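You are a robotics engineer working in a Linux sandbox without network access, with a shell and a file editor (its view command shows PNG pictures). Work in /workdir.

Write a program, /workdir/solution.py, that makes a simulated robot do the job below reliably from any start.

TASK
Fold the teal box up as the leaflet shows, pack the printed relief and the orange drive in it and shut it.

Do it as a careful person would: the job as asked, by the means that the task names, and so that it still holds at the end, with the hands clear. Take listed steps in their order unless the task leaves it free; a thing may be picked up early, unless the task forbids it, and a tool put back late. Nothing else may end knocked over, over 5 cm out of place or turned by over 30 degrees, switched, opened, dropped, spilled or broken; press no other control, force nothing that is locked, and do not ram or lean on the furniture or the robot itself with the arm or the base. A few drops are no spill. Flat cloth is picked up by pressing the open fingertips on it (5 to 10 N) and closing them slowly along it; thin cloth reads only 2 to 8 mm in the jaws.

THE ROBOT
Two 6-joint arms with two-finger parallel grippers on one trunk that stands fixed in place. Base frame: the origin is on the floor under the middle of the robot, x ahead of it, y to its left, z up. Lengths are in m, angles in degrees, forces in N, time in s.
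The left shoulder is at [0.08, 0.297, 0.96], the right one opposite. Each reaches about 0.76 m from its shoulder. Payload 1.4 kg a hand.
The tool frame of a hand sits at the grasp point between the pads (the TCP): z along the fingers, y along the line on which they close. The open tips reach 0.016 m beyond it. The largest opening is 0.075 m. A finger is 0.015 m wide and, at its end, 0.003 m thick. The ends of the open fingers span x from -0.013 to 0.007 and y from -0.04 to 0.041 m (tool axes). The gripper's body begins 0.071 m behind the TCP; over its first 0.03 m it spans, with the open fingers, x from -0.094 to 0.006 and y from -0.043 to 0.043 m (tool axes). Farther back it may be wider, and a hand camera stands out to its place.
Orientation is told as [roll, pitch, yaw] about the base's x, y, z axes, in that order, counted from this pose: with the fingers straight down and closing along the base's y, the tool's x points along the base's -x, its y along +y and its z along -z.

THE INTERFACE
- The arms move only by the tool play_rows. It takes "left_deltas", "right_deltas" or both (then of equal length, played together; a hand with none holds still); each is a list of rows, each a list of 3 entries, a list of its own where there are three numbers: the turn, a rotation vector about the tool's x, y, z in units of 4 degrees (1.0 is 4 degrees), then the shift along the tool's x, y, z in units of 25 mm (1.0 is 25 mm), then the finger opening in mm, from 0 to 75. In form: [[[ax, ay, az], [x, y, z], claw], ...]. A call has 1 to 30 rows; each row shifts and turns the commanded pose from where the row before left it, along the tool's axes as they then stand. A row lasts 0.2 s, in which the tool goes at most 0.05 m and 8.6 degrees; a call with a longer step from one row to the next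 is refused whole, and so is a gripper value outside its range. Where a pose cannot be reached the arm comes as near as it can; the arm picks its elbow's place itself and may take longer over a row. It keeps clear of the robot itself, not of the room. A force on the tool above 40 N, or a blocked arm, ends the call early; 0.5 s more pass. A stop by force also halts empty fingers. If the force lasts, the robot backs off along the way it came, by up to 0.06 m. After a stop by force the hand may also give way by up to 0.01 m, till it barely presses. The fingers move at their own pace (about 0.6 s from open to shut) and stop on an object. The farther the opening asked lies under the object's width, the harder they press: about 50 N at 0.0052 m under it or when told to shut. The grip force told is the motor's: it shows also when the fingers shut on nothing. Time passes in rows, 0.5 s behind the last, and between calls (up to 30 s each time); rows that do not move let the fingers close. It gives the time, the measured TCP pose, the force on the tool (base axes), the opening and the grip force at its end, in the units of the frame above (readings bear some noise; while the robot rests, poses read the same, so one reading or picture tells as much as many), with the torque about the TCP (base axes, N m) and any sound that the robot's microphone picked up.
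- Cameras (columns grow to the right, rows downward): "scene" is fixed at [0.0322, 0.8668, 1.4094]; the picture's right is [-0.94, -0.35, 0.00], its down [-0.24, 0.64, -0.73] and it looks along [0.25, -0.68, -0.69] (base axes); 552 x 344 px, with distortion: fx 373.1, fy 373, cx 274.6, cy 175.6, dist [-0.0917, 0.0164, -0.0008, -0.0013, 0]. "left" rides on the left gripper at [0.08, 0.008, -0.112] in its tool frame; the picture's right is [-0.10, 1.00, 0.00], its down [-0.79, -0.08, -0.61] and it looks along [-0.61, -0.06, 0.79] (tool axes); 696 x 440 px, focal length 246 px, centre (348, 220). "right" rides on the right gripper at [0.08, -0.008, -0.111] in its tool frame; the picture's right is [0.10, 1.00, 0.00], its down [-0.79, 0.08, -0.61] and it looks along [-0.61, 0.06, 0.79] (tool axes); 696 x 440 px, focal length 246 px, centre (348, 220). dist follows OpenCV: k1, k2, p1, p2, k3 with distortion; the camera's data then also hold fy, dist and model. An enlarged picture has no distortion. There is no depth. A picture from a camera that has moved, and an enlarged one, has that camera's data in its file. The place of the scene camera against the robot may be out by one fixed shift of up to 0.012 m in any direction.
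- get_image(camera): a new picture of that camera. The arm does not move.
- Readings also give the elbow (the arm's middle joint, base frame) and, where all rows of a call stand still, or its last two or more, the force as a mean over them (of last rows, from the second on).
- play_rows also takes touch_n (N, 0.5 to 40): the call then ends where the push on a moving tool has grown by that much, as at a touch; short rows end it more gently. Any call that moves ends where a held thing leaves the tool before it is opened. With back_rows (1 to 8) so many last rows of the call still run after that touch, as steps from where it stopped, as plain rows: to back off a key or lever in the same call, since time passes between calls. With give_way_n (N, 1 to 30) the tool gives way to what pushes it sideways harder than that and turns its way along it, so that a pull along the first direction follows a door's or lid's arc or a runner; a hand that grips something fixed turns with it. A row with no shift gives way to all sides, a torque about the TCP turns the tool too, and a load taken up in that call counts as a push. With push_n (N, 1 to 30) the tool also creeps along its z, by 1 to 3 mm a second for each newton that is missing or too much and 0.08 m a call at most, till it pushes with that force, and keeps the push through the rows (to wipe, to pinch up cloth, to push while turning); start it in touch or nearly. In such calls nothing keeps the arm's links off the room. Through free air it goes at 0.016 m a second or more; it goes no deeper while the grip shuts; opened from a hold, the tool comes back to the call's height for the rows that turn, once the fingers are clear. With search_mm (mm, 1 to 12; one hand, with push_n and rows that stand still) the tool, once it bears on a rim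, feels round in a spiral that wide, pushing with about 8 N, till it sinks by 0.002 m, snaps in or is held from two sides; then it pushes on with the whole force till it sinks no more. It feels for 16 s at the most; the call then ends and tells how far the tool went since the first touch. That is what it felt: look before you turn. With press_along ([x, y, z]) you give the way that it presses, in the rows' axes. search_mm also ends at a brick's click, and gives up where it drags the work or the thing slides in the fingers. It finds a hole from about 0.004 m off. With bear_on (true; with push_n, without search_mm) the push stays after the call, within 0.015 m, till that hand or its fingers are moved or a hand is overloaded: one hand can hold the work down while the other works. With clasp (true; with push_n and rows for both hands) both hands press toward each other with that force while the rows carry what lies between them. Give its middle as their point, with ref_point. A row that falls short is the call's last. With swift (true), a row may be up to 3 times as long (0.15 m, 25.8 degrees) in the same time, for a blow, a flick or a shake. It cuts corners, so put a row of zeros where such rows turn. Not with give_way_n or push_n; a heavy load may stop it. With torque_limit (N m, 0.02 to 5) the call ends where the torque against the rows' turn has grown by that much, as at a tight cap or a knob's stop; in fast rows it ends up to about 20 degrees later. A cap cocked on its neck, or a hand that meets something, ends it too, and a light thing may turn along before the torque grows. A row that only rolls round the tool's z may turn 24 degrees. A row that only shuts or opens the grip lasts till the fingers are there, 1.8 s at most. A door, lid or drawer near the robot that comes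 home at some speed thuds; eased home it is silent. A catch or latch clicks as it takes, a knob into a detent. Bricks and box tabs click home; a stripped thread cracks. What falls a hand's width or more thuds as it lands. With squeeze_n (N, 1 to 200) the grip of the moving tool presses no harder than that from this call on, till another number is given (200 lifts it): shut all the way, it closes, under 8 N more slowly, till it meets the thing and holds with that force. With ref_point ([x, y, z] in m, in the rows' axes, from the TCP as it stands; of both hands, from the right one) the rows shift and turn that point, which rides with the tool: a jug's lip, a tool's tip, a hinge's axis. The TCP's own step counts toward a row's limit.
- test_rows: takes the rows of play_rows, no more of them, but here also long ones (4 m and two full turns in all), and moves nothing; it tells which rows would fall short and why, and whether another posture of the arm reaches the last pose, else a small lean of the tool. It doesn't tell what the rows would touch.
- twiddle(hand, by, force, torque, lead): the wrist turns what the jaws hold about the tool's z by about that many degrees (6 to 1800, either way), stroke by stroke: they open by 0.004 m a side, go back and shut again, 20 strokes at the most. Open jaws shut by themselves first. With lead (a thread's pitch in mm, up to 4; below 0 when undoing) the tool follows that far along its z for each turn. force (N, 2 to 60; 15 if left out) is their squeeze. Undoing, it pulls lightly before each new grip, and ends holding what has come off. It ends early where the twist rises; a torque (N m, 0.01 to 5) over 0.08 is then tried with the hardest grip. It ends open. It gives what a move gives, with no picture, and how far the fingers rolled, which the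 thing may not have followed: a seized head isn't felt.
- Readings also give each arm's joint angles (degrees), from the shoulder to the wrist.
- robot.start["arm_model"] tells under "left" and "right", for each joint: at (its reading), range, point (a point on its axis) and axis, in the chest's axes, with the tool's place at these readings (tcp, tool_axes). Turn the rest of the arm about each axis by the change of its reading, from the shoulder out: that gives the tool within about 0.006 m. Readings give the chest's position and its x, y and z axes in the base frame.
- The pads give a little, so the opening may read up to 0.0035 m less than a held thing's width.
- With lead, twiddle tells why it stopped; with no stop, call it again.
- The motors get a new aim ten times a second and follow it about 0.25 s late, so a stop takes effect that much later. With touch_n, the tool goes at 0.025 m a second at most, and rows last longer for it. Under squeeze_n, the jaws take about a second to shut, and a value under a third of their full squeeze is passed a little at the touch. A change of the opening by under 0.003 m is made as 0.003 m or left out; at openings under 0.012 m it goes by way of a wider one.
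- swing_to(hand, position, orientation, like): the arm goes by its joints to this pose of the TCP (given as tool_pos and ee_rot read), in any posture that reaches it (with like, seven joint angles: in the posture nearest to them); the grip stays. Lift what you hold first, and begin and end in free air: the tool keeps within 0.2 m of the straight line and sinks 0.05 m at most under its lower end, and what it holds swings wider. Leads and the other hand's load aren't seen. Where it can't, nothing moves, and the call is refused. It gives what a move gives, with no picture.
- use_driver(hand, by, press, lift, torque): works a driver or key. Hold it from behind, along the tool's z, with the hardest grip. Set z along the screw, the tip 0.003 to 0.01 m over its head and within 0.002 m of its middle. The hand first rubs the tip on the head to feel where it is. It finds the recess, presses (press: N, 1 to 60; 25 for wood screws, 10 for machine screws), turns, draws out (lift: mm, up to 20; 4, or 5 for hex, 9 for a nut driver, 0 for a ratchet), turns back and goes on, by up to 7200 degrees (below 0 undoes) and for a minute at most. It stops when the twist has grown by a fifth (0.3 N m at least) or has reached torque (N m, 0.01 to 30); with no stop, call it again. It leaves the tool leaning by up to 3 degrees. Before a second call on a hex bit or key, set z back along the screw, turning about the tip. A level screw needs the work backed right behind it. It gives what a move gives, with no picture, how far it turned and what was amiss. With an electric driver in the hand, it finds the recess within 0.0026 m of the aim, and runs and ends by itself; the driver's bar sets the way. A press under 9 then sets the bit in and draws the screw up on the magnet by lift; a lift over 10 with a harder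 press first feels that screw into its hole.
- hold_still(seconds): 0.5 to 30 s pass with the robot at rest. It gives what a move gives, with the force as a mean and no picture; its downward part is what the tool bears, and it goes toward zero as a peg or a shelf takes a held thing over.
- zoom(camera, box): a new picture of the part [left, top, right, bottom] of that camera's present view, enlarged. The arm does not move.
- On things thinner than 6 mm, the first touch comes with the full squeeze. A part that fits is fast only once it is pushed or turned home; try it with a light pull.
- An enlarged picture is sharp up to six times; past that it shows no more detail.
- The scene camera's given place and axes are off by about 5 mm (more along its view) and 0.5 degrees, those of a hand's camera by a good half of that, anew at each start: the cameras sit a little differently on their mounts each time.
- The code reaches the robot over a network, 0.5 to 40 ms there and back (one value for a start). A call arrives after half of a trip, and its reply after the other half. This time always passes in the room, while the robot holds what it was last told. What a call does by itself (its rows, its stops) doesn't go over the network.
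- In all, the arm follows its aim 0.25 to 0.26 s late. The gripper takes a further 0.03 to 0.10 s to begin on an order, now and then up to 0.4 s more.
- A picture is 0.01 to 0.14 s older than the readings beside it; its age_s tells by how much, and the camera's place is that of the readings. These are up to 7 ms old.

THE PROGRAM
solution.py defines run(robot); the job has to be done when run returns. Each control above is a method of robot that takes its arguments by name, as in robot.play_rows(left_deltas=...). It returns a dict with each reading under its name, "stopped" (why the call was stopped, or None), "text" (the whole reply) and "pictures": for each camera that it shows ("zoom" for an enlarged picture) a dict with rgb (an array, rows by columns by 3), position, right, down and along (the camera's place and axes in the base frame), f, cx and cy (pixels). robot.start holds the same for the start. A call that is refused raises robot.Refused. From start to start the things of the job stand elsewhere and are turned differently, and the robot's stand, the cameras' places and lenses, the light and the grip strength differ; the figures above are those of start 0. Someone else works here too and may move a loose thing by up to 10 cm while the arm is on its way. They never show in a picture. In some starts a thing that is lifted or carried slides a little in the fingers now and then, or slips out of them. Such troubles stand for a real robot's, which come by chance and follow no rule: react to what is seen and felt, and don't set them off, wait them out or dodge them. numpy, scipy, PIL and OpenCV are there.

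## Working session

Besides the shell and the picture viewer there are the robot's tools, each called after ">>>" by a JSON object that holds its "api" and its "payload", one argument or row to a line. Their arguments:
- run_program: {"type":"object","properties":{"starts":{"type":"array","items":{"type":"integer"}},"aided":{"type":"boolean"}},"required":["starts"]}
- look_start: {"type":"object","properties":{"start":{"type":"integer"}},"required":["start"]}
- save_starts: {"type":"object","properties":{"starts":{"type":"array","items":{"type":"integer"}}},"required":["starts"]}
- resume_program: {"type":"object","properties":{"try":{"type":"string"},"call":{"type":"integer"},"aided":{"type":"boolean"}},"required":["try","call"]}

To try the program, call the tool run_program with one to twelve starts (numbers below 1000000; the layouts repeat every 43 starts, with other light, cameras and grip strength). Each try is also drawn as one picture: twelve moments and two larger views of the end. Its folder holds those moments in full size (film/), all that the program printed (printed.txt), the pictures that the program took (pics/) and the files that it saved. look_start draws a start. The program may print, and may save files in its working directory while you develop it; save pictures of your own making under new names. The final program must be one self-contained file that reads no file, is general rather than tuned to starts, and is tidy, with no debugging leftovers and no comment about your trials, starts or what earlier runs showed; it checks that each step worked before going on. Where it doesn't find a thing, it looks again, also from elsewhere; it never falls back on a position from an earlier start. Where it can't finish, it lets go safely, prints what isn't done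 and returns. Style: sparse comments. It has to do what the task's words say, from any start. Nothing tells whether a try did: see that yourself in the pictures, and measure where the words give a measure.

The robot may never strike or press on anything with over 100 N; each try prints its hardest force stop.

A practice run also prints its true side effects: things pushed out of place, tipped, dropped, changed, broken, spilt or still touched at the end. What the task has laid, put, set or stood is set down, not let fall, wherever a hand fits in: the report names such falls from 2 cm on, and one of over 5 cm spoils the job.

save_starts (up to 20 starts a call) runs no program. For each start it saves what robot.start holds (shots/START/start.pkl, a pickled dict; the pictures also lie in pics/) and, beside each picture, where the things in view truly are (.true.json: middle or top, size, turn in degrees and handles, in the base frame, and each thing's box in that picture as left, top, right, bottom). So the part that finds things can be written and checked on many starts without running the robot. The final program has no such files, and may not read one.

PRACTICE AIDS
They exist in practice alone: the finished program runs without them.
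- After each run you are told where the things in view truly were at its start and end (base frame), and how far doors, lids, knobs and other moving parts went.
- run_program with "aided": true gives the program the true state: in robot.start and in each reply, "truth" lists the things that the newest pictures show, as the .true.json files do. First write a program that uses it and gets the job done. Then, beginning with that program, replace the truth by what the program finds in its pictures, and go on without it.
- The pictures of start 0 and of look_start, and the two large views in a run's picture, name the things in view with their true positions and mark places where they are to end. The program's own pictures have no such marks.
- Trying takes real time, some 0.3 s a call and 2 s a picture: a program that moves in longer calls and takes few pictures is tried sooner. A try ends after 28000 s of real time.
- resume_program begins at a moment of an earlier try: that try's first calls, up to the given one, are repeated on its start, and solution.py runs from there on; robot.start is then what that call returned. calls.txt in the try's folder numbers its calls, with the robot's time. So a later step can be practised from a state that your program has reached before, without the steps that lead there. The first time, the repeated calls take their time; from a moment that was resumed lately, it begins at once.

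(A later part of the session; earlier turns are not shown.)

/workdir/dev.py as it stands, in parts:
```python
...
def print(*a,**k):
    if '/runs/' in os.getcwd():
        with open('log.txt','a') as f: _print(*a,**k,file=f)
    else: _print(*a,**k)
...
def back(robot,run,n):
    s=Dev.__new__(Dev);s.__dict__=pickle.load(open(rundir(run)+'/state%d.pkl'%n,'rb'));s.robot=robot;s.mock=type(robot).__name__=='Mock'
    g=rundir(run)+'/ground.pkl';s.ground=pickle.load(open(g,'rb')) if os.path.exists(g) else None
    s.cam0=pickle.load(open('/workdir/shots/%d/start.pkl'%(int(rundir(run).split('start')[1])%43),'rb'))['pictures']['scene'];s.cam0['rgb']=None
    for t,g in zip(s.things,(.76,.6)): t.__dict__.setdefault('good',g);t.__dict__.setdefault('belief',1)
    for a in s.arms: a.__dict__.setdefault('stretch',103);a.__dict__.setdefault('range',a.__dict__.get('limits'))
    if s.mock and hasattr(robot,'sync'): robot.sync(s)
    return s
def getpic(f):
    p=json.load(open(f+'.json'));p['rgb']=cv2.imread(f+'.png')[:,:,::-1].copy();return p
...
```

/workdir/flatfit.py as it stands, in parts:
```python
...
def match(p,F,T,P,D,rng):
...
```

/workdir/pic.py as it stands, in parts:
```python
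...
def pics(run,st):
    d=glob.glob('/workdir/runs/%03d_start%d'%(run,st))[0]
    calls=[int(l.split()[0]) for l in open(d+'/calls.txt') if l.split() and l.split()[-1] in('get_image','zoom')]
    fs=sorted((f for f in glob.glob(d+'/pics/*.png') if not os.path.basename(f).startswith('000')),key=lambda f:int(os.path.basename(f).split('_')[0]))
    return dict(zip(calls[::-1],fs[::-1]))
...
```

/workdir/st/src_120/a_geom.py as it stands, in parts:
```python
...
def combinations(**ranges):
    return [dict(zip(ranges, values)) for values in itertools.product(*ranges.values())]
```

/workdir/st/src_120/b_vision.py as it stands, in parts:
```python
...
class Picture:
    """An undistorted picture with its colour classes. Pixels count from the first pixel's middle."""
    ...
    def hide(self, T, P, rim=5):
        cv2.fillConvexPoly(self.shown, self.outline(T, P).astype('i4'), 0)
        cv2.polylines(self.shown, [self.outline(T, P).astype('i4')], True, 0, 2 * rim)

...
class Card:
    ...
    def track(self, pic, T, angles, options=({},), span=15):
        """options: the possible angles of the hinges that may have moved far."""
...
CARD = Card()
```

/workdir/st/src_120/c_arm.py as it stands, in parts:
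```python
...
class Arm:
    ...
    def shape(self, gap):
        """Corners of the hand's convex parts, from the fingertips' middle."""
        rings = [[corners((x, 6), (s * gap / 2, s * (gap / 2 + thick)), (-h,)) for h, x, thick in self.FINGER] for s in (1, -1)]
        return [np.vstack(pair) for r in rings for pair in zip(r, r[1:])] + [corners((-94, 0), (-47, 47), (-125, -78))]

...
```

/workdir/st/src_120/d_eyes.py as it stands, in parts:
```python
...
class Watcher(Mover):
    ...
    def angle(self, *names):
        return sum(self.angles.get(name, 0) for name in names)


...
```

```bash
cd /workdir; for s in 21 16 25 7 3 5 1 4 8 10 11 17; do echo "== $s $(grep -B3 -m1 'look r' runs/120_start$s/log.txt | grep look | cut -c1-90 | tr '\n' '|')"; done; echo; sed -n 28,36p runs/120_start16/log.txt|cut -c1-150; sed -n 40,62p runs/120_start16/log.txt|cut -c1-150; echo; sed -n 26,62p runs/120_start7/log.txt|cut -c1-150
```

```text
== 21 333 look l 180 0.94 [394.7 136.9   1.1] [-14.3  -3.1   0.1] be-=92/92|350 look r 138 0.94 [399.8 135.7   0.9] [-11.2  -4.3  -0.1] fe+=81/82|
== 16 322 look l 227 0.78 [358.4 138.2   3.9] [-18.6   2.2  -0.1] |343 look r 123 0.87 [365.8 132.    3.3] [-18.2  -2.   -0.7] fe+=79/80|
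== 25 225 look l 152 0.77 [379.7 150.6   1.4] [9.7 0.6 0.4] be-=92/92 s-=89/80 fe-=0/-13 fe+=0/-|240 look r 96 0.76 [383.5 148.1   1. ] [ 9.5 -1.9 -0. ] fe+=84/85 s-=89/80 fe-=0/-13|
== 7 381 look l 175 0.88 [423.9 143.7   4.3] [-18.1   0.7   0.3] be-=91/91 fe-=0/-11|397 look r 125 0.85 [425.9 141.9   4.2] [-17.1  -1.1   0.2] fe+=84/84 fe-=0/-11|
== 3 216 look l 179 0.90 [370.5 138.3  -1. ] [-2.5  4.3  0. ] be-=92/92 fe-=0/-12|229 look r 101 0.79 [375.2 137.9  -0.9] [-2.8  4.9  0.1] fe+=82/82 fe-=0/-12|
== 5 202 look l 179 0.90 [372.5 134.6   1.5] [-21.5  -1.4  -0.5] be-=92/92 fe-=0/-13 fe+=0/-6|217 look r 112 0.79 [377.3 133.7   1.5] [-20.7  -1.3   0.5] fe+=80/80 fe-=0/-13|
== 1 252 look l 169 0.84 [377.  140.5   3.3] [7.  6.5 0.3] be-=93/93|267 look r 130 0.94 [382.2 139.6   3.7] [7.2 7.6 0.7] fe+=81/81|
== 4 249 look l 160 0.82 [379.6 140.6   5.1] [-12.4   2.6   0.1] be-=89/90 s-=88/81 fe-=0/-12|263 look r 99 0.73 [381.4 138.    5.8] [-15.6   1.    0.8] fe+=83/82 fe-=0/-12|
== 8 301 look l 249 0.79 [382.9 137.5  -0. ] [-7.1 -1.5 -0. ] fe+=0/-7 fe-=0/-10|315 look r 115 0.80 [384.9 137.9   0.3] [-7.1 -0.1  0.3] fe+=82/81 fe-=0/-10|
== 10 229 look l 187 0.94 [378.7 141.1   0.8] [ 0.7 -1.9 -0.2] be-=91/91 fe-=0/-6|242 look r 104 0.83 [380.9 142.2   1.2] [0.9 0.2 0.2] fe+=81/81 fe-=0/-6|
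== 11 259 look l 162 0.82 [408.4 136.5  -5.8] [-0.6 -1.5  0.2] be-=98/98 s-=89/79 fe-=0/-13 fe+=|276 look r 117 0.80 [414.1 132.2  -5.7] [-0.9 -2.8  0.3] fe+=82/82 s-=89/79 fe-=0/-13|
== 17 306 look l 249 0.86 [402.3 140.4   0.1] [-4.7  2.4  0.1] fe-=0/-13|319 look r 112 0.77 [405.2 138.9   0.1] [-3.8  0.9  1.1] fe+=82/82 fe-=0/-13|

80 look l 175 0.98 [297.1 148.2  -3.7] [-16.9   0.2  -0.7] s+=0/1
84 sq in [-17.9   2.2] out [38.6 -0.1] F [ 6.  -0.9 23.3] gap 56.5 16 
86 roll in [-22.5   1.1] out [18.1 14. ] F [ 3.5 -1.8 17.8] gap 42.6 0 s+=6
90 look l 178 0.97 [287.9 149.7  -4. ] [-16.1  -0.3  -1. ] s+=5/6
96 sq in [-17.6   2.3] out [39.7 -0.1] F [ 6.3 -0.4 21.5] gap 57.4 9 
98 roll in [-25.5   1. ] out [21.1 16.1] F [ 5.4 -1.  18. ] gap 49.0 10 s+=31
102 look l 171 0.98 [274.2 153.7  -4.6] [-15.8   1.7  -0.6] s+=8/10
Trouble: the box has slid away
102 >> recover t=138
123 look l 239 0.93 [315.6 141.8  -1.2] [-18.4   0.8  -0.2] 
124 >> raise_flap side+ t=169
128 look l 256 0.98 [318.1 141.5  -1.2] [-15.9   0.5  -0.2] s+=8/10
133 sq in [-26.7   1.6] out [40.9  0.3] F [ 1.8 -0.5 20.4] gap 67.6 8 s+=10
134 roll in [-28.9   4.1] out [23.2 30.9] F [ 0.8  0.4 22.7] gap 58.6 0 s+=54
139 look l 214 0.96 [317.9 141.2  -1.4] [-17.1   0.2  -0.4] s+=22/26
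144 sq in [-29.1   2.1] out [37.8  0.8] F [ 1.1 -0.5 20.5] gap 67.0 6 s+=26
145 roll in [-31.7   3.9] out [14.1 27.6] F [ 1.1 -1.3 22.4] gap 51.6 0 s+=76
150 look l 209 0.94 [317.8 141.2  -1.3] [-17.2   0.2  -0.3] s+=38/40
155 sq in [-33.9   2.2] out [27.3  0.6] F [ 0.4 -0.6 21.6] gap 61.2 2 s+=49
156 roll in [-39.4   4.1] out [-0.4 24.1] F [ 0.  -0.7 22.7] gap 43.8 0 s+=98
157 over in [-35.    4.6] out [-14.3  15.7] F [ 0.7 -0.1 20.7] gap 23.5 4 s+=126
162 look l 185 0.93 [318.2 140.9  -1.3] [-17.8  -0.1  -0.3] s+=77/77
168 overfold in [-55.9   4.3] out [-20.6  23. ] F [ 1.1  0.6 17. ] gap 40.0 0 s+=134
169 crush in [-64.2   2.4] out [-31.2   7.3] F [ 3.8  0.  15. ] gap 33.3 4 s+=127
170 held in [-64.5   2.4] out [-31.6   7.2] F [ 4.2 -1.6 14.1] gap 33.3 5 
177 look l 174 0.96 [288.9 145.2  -3. ] [-17.1   0.2  -1. ] s+=80/79
181 overfold in [-51.6   5.4] out [-16.1  25. ] F [-1.6 -0.5 12.8] gap 40.6 1 s+=121
182 more in [-49.7   5. ] out [-17.4  22.6] F [-2.6 -0.4 16.9] gap 36.8 0 s+=124
183 crush in [-59.1   2.9] out [-29.1   7.5] F [ 4.7 -0.8 15. ] gap 30.4 5 s+=128
184 held in [-60.2   2.7] out [-29.8   7.1] F [ 5.  -1.7 16.3] gap 30.7 5 s+=116
189 look l 165 0.88 [264.5 146.6  -3.6] [-16.5  -0.4  -0.6] s+=82/79
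Trouble: the box has slid away

99 look l 270 0.81 [377.5 133.8  -5.5] [-18.5  -0.2   0.5] 
99 >> drag [380. 140.   0.] t=145
111 look l 228 0.71 [379.2 137.   -1.9] [-17.8  -1.    0.1] 
112 >> raise_flap side+ t=161
116 look l 178 0.88 [379.  138.4  -2.1] [-18.    0.4  -0.1] s+=0/0
120 sq in [-20.5   2.1] out [40.6 -0.3] F [ 6.9 -0.9 22.8] gap 61.1 17 
122 roll in [-24.1   0.3] out [15.4 13. ] F [ 5.7 -1.6 14. ] gap 41.5 0 
126 look l 166 0.85 [367.2 139.6  -2.4] [-17.8   0.6  -0.4] s+=0/0
130 sq in [-20.1   2.3] out [40.4 -0.7] F [ 7.2 -1.3 21.5] gap 60.5 17 
132 roll in [-28.3  -1. ] out [14.1 11.5] F [ 3.7 -1.7 14.5] gap 44.2 0 s+=4
136 look l 148 0.77 [352.6 141.2  -2.8] [-18.4  -0.8   0.2] s+=2/4
140 sq in [-19.8   2.3] out [42.   0.2] F [ 6.6 -1.1 22.1] gap 61.8 14 s+=8
142 roll in [-22.9  -0.9] out [16.6 11.5] F [ 4.6 -1.8 15.1] gap 41.4 0 
146 look l 141 0.74 [331.3 146.4  -3.8] [-17.7   1.4   0.2] s+=3/7
Trouble: the box has slid away
146 >> recover t=210
155 look l 242 0.72 [331.9 145.8  -3.8] [-17.1   0.8   0.2] 
155 >> fold_sides t=225
155 >> drag [380. 140.   0.] t=225
167 look l 207 0.78 [369.1 140.   -0.7] [-17.9   0.    0.3] 
168 >> raise_flap side+ t=240
172 look l 172 0.73 [369.2 139.8  -0.9] [-17.8  -0.2   0.1] s+=2/7
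176 sq in [-21.8   2.1] out [39.  -0.9] F [ 6.  -0.7 22.7] gap 60.8 18 
178 roll in [-21.   -0.6] out [19.5 12.7] F [ 5.3 -2.3 13.9] gap 42.6 2 s+=24
184 look l 137 0.77 [342.8 145.6  -1.8] [-17.2   2.6   0.2] s+=5/9
Trouble: the box has slid away
184 >> recover t=260
193 look l 235 0.70 [343.7 144.2  -1.8] [-16.3   1.2   0.2] 
193 >> fold_sides t=275
193 >> drag [380. 140.   0.] t=275
205 look l 203 0.76 [371.5 138.8   0.1] [-17.5  -0.2   0.1] 
206 >> raise_flap side+ t=290
210 look l 227 0.80 [371.7 138.9  -0.1] [-17.3  -0.1  -0.1] s+=8/9
213 sq in [-23.5   0.1] out [43.5 -0.5] F [ 0.7  0.1 17.8] gap 67.0 11 s+=11
214 roll in [-27.4   2.9] out [23.7 29.6] F [ 1.  -0.7 15.9] gap 57.7 0 s+=54
219 look l 166 0.72 [370.4 139.3  -0.1] [-17.6   0.3  -0.1] s+=19/26
224 sq in [-27.3  -1.5] out [42.4 -2.4] F [ 1.5 -0.1 19.4] gap 69.7 5 s+=27
```

```bash
cd /workdir; cat /tmp/e1.py; sed -n 1,279p src/b_vision.py | sed -n '/def track/,$p' | head -70; cat t_look.py
```

```text
def sub(f,a,b):
    f='/workdir/'+f;s=open(f).read();assert s.count(a)==1,(f,a,s.count(a));open(f,'w').write(s.replace(a,b))
    def track(self, pic, T, angles, options=({},), span=15):
        """options: the possible angles of the hinges that may have moved far."""
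        for wide in (span, 20) if span > 40 else (span,):
            T = self.slide(pic, T, angles, options[0], wide)
        loose = dict.fromkeys(angles, 2.5)
        if options[0]:
            T = self.refine(pic, T, angles, {**loose, **dict.fromkeys(options[0], 20)}, (4, 3))['T']
            options = self.scan(pic, T, angles, options)
        fits = [self.refine(pic, T, {**angles, **option}, {**loose, **dict.fromkeys(option, 5)}, (6, 4, 3, 2, 2)) for option in options]
        return fits[np.argmax([fit['share'] - 0.02 * rank for rank, fit in enumerate(fits)])]


CARD = Card()
from dev import *
from pic import pics
import re
from multiprocessing import Pool
class R: start={}
LONG={v:k for k,v in SH.items()}
def jobs(runs):
  for run in runs:
    for d in sorted(glob.glob('runs/%s_*'%run)):
        f=d+'/log.txt' if os.path.exists(d+'/log.txt') else d+'/printed.txt';cur=None;key=(int(run),int(d.split('start')[1]));m=pics(*key)
        for l in open(f):
            g=re.match(r'\d+ >> (\w+) (\S+)',l)
            if g: cur=g[2] if g[1]=='raise_flap' else 'ear' if g[1]=='tuck_ears' else None
            g=re.match(r'(\d+) look [lr] .*\] (\S+)=(-?\d+)/(-?\d+)',l)
            if g and cur and int(g[1]) in m: yield key,int(g[1]),LONG[g[2]],int(g[3]),int(g[4]),m[int(g[1])]
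def one(j):
    key,n,name,old,true,f=j;b=back(R,key,n-1);b1=back(R,key,n);a=b1.left if 'left' in f else b1.right;pic=Picture(getpic(f[:-4]));t=time.process_time()
    fit=CARD.track(pic,inv(b.box)@a.eye(),b.angles,[{name:x} for x in np.arange(0,121 if 'ear' in name else 111,3)])
    return key,n,name,old,true,[(f['angles'][name],f['count'],f['share'],f['sd'][name]) for f in CARD.fits],fit['angles'][name],time.process_time()-t
if __name__=='__main__':
    with Pool(2) as p: res=p.map(one,list(jobs(sys.argv[1:])))
    pickle.dump(res,open('v/looks.pkl','wb'))
    print(len(res),'cpu',np.mean([r[-1] for r in res]),'old bad',sum(abs(r[3]-r[4])>6 for r in res),'new bad',sum(abs(max(r[6],0)-r[4])>6 for r in res))
    for r in res:
        if abs(max(r[6],0)-r[4])>6: print(*r[:5],' | '.join('%.0f %d %.2f'%x[:3] for x in r[5]))
```

```bash
cd /workdir; sed -n '/def refine/,/def track/p' src/b_vision.py; cat > t_fin.py <<'E'
from dev import *
from pic import pics
import re
class R: start={}
for d in sorted(glob.glob('runs/12[0]_*')+glob.glob('runs/119_*')):
    key=(int(d[5:8]),int(d.split('start')[1]));m=pics(*key)
    for l in open(d+'/log.txt'):
        g=re.match(r'(\d+) look r .*bac=(\d+)/(\d+) lid=(\d+)/(\d+)',l)
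        if g and int(g[4])>30:
            n=int(g[1]);b=back(R,key,n-1);b1=back(R,key,n);a=b1.right;pic=Picture(getpic(m[n][:-4]))
            for part in a.shape(a.opening): pic.hide(inv(a.TIP)@a.mount,part)
            out=[]
            for opts in (combinations(back=(78,84,89),lid=range(45,79,3),flap=[b.angle('flap')])+combinations(back=range(35,75,7),lid=range(35,70,7),flap=[b.angle('flap')]),combinations(back=[86],lid=(82,),flap=[87]),combinations(back=[87],lid=(88,),flap=[87]),combinations(back=[87],lid=(93,),flap=[87])):
                f=CARD.track(pic,inv(b.box)@a.eye(),b.angles,opts)
                out.append('%.0f+%.0f %d %.2f'%(f['angles']['back'],f['angles']['lid'],f['count'],f['share']))
            print(key,n,'true',g[3],g[5],' | '.join(out))
E
python3 t_fin.py
```

```text
    def refine(self, pic, T, angles, loose, reaches, spread=(20, 20, 3, 1, 1, 5)):
        """Fits the camera's place T in the box's frame and the loose hinges to the teal edges."""
        names, angles = list(loose), dict(angles)
        prior = 1 / np.r_[spread, [loose[k] for k in names]] ** 2
        total = np.zeros(len(prior))
        for reach in reaches:
            F = self.frames(angles)
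            index, px, n = self.contour(pic, T, F)
            found, ok, clear = self.edges(pic, px, n, reach)
            index, px, n, found = index[ok], px[ok], n[ok], found[ok]
            P = self.place(F, index)
            moved = [pic.project(shift(0.01 * e) @ T, P) for e in np.eye(6)]
            moved += [pic.project(T, self.place(self.frames({**angles, k: angles.get(k, 0) + 0.01}), index)) for k in names]
            J = np.array([((m - px) * n).sum(1) / 0.01 for m in moved]).T
            r0, x = ((px - found) * n).sum(1), np.zeros(len(prior))
            for _ in range(4):
                r = r0 + J @ x
                w = np.where(self.sharp[index], 1, 0.2) / (1 + (r / (0.25 * reach)) ** 2)
                H = J.T @ (J * w[:, None])
                x = -np.linalg.solve(H + np.diag(prior), J.T @ (w * r0) + prior * total)
            total += x
            T = shift(x[:6]) @ T
            angles.update({k: angles.get(k, 0) + d for k, d in zip(names, x[6:])})
        good = np.abs(r0 + J @ x) < 1
        sd = np.sqrt(np.diag(inv(H + np.diag(prior))))
        return dict(T=T, angles=angles, count=good.sum(), share=good.sum() / max(clear.sum(), 1), H=H[:6, :6],
                    sd=dict(zip(names, sd[6:])), spread=sd[:6])

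    def track(self, pic, T, angles, options=({},), span=15):
(119, 0) 766 true 87 93 90+87 136 0.71 | 90+87 121 0.64 | 90+90 150 0.77 | 90+91 131 0.86
(119, 12) 770 true 87 93 91+78 110 0.43 | 90+85 147 0.60 | 90+90 173 0.75 | 89+91 180 0.77
(119, 19) 785 true 87 94 94+80 115 0.48 | 91+83 149 0.76 | 90+90 148 0.74 | 90+91 161 0.76
(119, 2) 653 true 87 93 91+83 114 0.50 | 92+88 171 0.81 | 90+89 180 0.79 | 90+92 142 0.74
(119, 22) 751 true 87 93 89+81 113 0.47 | 91+88 150 0.74 | 90+89 152 0.71 | 89+91 158 0.74
(119, 25) 808 true 77 62 78+63 81 0.47 | 87+81 65 0.43 | 88+88 69 0.42 | 88+92 77 0.49
(119, 25) 834 true 76 61 76+62 111 0.59 | 88+81 74 0.44 | 89+90 69 0.50 | 90+93 70 0.54
(119, 25) 858 true 52 45 49+50 270 0.69 | 86+82 97 0.35 | 87+92 151 0.55 | 85+94 150 0.55
(119, 25) 899 true 51 47 50+48 348 0.86 | 84+80 99 0.44 | 89+91 167 0.67 | 86+93 157 0.59
(119, 9) 702 true 87 93 93+82 73 0.51 | 91+88 119 0.98 | 90+90 120 0.99 | 88+92 173 0.99
(120, 1) 831 true 87 93 90+85 137 0.53 | 90+89 178 0.74 | 88+91 205 0.80 | 87+94 188 0.80
(120, 10) 755 true 87 94 91+83 101 0.47 | 90+89 137 0.69 | 90+90 124 0.69 | 90+91 134 0.75
(120, 11) 746 true 87 93 90+84 102 0.53 | 90+89 140 0.88 | 90+90 136 0.89 | 89+91 189 0.91
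(120, 16) 931 true 87 94 86+45 121 0.50 | 92+88 146 0.91 | 91+89 151 0.91 | 91+90 133 0.92
(120, 17) 772 true 87 94 91+84 106 0.46 | 91+89 150 0.81 | 91+90 149 0.81 | 90+90 152 0.82
(120, 21) 1069 true 87 93 86+47 142 0.47 | 85+82 127 0.53 | 90+89 167 0.74 | 90+90 206 0.77
(120, 25) 754 true 87 95 90+84 89 0.53 | 91+88 120 0.93 | 90+91 131 0.94 | 88+92 183 0.93
(120, 3) 664 true 86 82 90+79 156 0.62 | 85+84 174 0.75 | 90+86 153 0.65 | 90+90 125 0.58
(120, 4) 729 true 87 93 93+83 93 0.45 | 90+85 127 0.55 | 92+88 129 0.66 | 91+93 127 0.77
(120, 5) 645 true 87 93 91+82 105 0.48 | 91+88 147 0.67 | 90+89 158 0.75 | 89+91 166 0.75
(120, 8) 768 true 87 93 89+85 125 0.52 | 90+90 174 0.80 | 89+90 185 0.74 | 89+92 163 0.83
```

```bash
cd /workdir; sed -n '/def scan/,/def refine/p' src/b_vision.py; cat > t_fin.py <<'E'
from dev import *
from pic import pics
import re
class R: start={}
for d in sorted(glob.glob('runs/12[0]_*')+glob.glob('runs/119_*')):
    key=(int(d[5:8]),int(d.split('start')[1]));m=pics(*key)
    for l in open(d+'/log.txt'):
        g=re.match(r'(\d+) look r .*bac=(\d+)/(\d+) lid=(\d+)/(\d+)',l)
        if g and int(g[4])>30:
            n=int(g[1]);b=back(R,key,n-1);b1=back(R,key,n);a=b1.right;pic=Picture(getpic(m[n][:-4]))
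            for part in a.shape(a.opening): pic.hide(inv(a.TIP)@a.mount,part)
            out=[]
            flap=[b.angle('flap')]
            ajar=combinations(back=[86],lid=[82],flap=[87])+combinations(back=(78,84,89),lid=range(45,79,3),flap=flap)+combinations(back=range(35,75,7),lid=range(35,70,7),flap=flap)
            for opts in (combinations(back=[87],lid=(93,88),flap=[87])+ajar,ajar):
                f=CARD.track(pic,inv(b.box)@a.eye(),b.angles,opts)
                out.append('%.0f+%.0f %d %.2f'%(f['angles']['back'],f['angles']['lid'],f['count'],f['share']))
            print(key,n,'true',g[3],g[5],' | '.join(out))
E
python3 t_fin.py
```

```text
    def scan(self, pic, T, angles, options):
        """The few distinct sets of hinge angles that paint the picture best."""
        moving = self.branch(options[0])
        frames = [self.frames({**angles, **option}) for option in options]
        region = np.zeros(pic.teal.shape, 'u1')
        for F in frames:
            px = pic.project(T, self.place(F, moving[self.panel]))
            cv2.fillConvexPoly(region, cv2.convexHull(np.clip(px, -2000, 2000).astype('i4')), 1)
        rows, cols = np.nonzero(region * (pic.clear > 0))
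        pick = np.random.default_rng(0).permutation(len(rows))[:7000]
        rows, cols = rows[pick], cols[pick]
        rays, seen = pic.rays(T, np.c_[cols, rows]), pic.teal[rows, cols]
        depth, teal = self.cast(frames[0], T[:3, 3], rays, ~moving)
        costs = []
        for F in frames:
            d, t = self.cast(F, T[:3, 3], rays, moving)
            costs.append(np.abs(np.where(d < depth, t, teal) - seen).sum())
        picks = []
        for option in (options[i] for i in np.argsort(costs)):
            if len(picks) < 4 and all(max(abs(option[k] - pick[k]) for k in option) > 10 for pick in picks):
                picks.append(option)
        return picks

    def search(self, pic, T, yaws, angles):
        """The likeliest places of the box in a picture, best first."""
        cell, corner = 5.0, np.array([-100, -600])
        rows, cols = np.mgrid[:300, :230]
        px = pic.project(T, np.dstack([corner[0] + cell * cols, corner[1] + cell * rows, 0 * rows + TABLE]))
        seen = sample((2 * pic.teal - 1) * pic.clear, px).astype('f4')
        found, outlines = [], self.outlines(angles)
        for yaw in yaws:
            shape = np.zeros((151, 151), 'u1')
            for outline in outlines:
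                cv2.fillConvexPoly(shape, np.int32(16 * (outline @ rot(Z, yaw)[:2].T / cell + 75)), 1, shift=4)
            pattern = 2 * shape.astype('f4') - cv2.dilate(shape, np.ones((11, 11), 'u1'))
            _, score, _, at = cv2.minMaxLoc(cv2.filter2D(seen, -1, pattern, borderType=cv2.BORDER_CONSTANT))
            found.append((score / shape.sum(), *(corner + cell * np.array(at)), yaw))
        found.sort(reverse=True)
        rivals = [f for f in found if abs(wrap(f[3] - found[0][3])) > 150]
        return [planar(*f[1:]) for f in found[:1] + rivals[:1] if f[0] > 0.1]

    def edges(self, pic, px, n, reach):
        s = np.arange(-reach - 2, reach + 2.1, 0.5)
        line = px[:, None] + s[:, None] * n[:, None]
        level, teal, clear = sample(pic.level, line), sample(pic.teal, line), sample(pic.clear, line)
        slope = level[:, 2:-4] + level[:, 1:-5] - level[:, 4:-2] - level[:, 5:-1]
        middle, low = slope[:, 1:-1], np.minimum(teal[:, 6:-2], teal[:, 8:])
        peak = (middle >= slope[:, :-2]) & (middle >= slope[:, 2:]) & (middle > 10)
        peak &= (teal[:, :-8] > 0.7) & (low < 0.45) & (clear[:, 8:] > 0.9) & (clear[:, 4:-4] > 0.9)
        i = np.where(peak, np.abs(s[4:-4]), 99).argmin(1)
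        k = np.arange(len(px))
        a, b, c = slope[k, i], slope[k, i + 1], slope[k, i + 2]
        offset = s[4:-4][i] + 0.25 * (a - c) / np.minimum(a - 2 * b + c, -1e-3)
        return px + offset[:, None] * n, peak.any(1), clear[:, len(s) // 2 - 4:len(s) // 2 + 5].min(1) > 0.9

    def refine(self, pic, T, angles, loose, reaches, spread=(20, 20, 3, 1, 1, 5)):
(119, 0) 766 true 87 93 90+91 131 0.86 | 90+87 136 0.71
(119, 12) 770 true 87 93 89+91 180 0.77 | 90+85 147 0.60
(119, 19) 785 true 87 94 90+91 161 0.76 | 91+83 149 0.76
(119, 2) 653 true 87 93 92+88 171 0.81 | 92+88 171 0.81
(119, 22) 751 true 87 93 89+91 158 0.74 | 91+88 150 0.74
(119, 25) 808 true 77 62 78+63 81 0.47 | 78+63 81 0.47
(119, 25) 834 true 76 61 81+57 97 0.53 | 76+62 111 0.59
(119, 25) 858 true 52 45 49+50 270 0.69 | 49+50 270 0.69
(119, 25) 899 true 51 47 50+48 348 0.86 | 50+48 348 0.86
(119, 9) 702 true 87 93 88+92 173 0.99 | 91+88 119 0.98
(120, 1) 831 true 87 93 87+94 188 0.80 | 90+89 178 0.74
(120, 10) 755 true 87 94 90+91 134 0.75 | 90+89 137 0.69
(120, 11) 746 true 87 93 89+91 189 0.91 | 90+89 140 0.88
(120, 16) 931 true 87 94 91+90 133 0.92 | 92+88 146 0.91
(120, 17) 772 true 87 94 90+90 152 0.82 | 91+89 150 0.81
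(120, 21) 1069 true 87 93 90+90 206 0.77 | 85+82 127 0.53
(120, 25) 754 true 87 95 88+92 183 0.93 | 91+88 120 0.93
(120, 3) 664 true 86 82 85+84 174 0.75 | 85+84 174 0.75
(120, 4) 729 true 87 93 91+93 127 0.77 | 90+85 127 0.55
(120, 5) 645 true 87 93 89+91 166 0.75 | 91+88 147 0.67
(120, 8) 768 true 87 93 89+92 163 0.83 | 90+90 174 0.80
```

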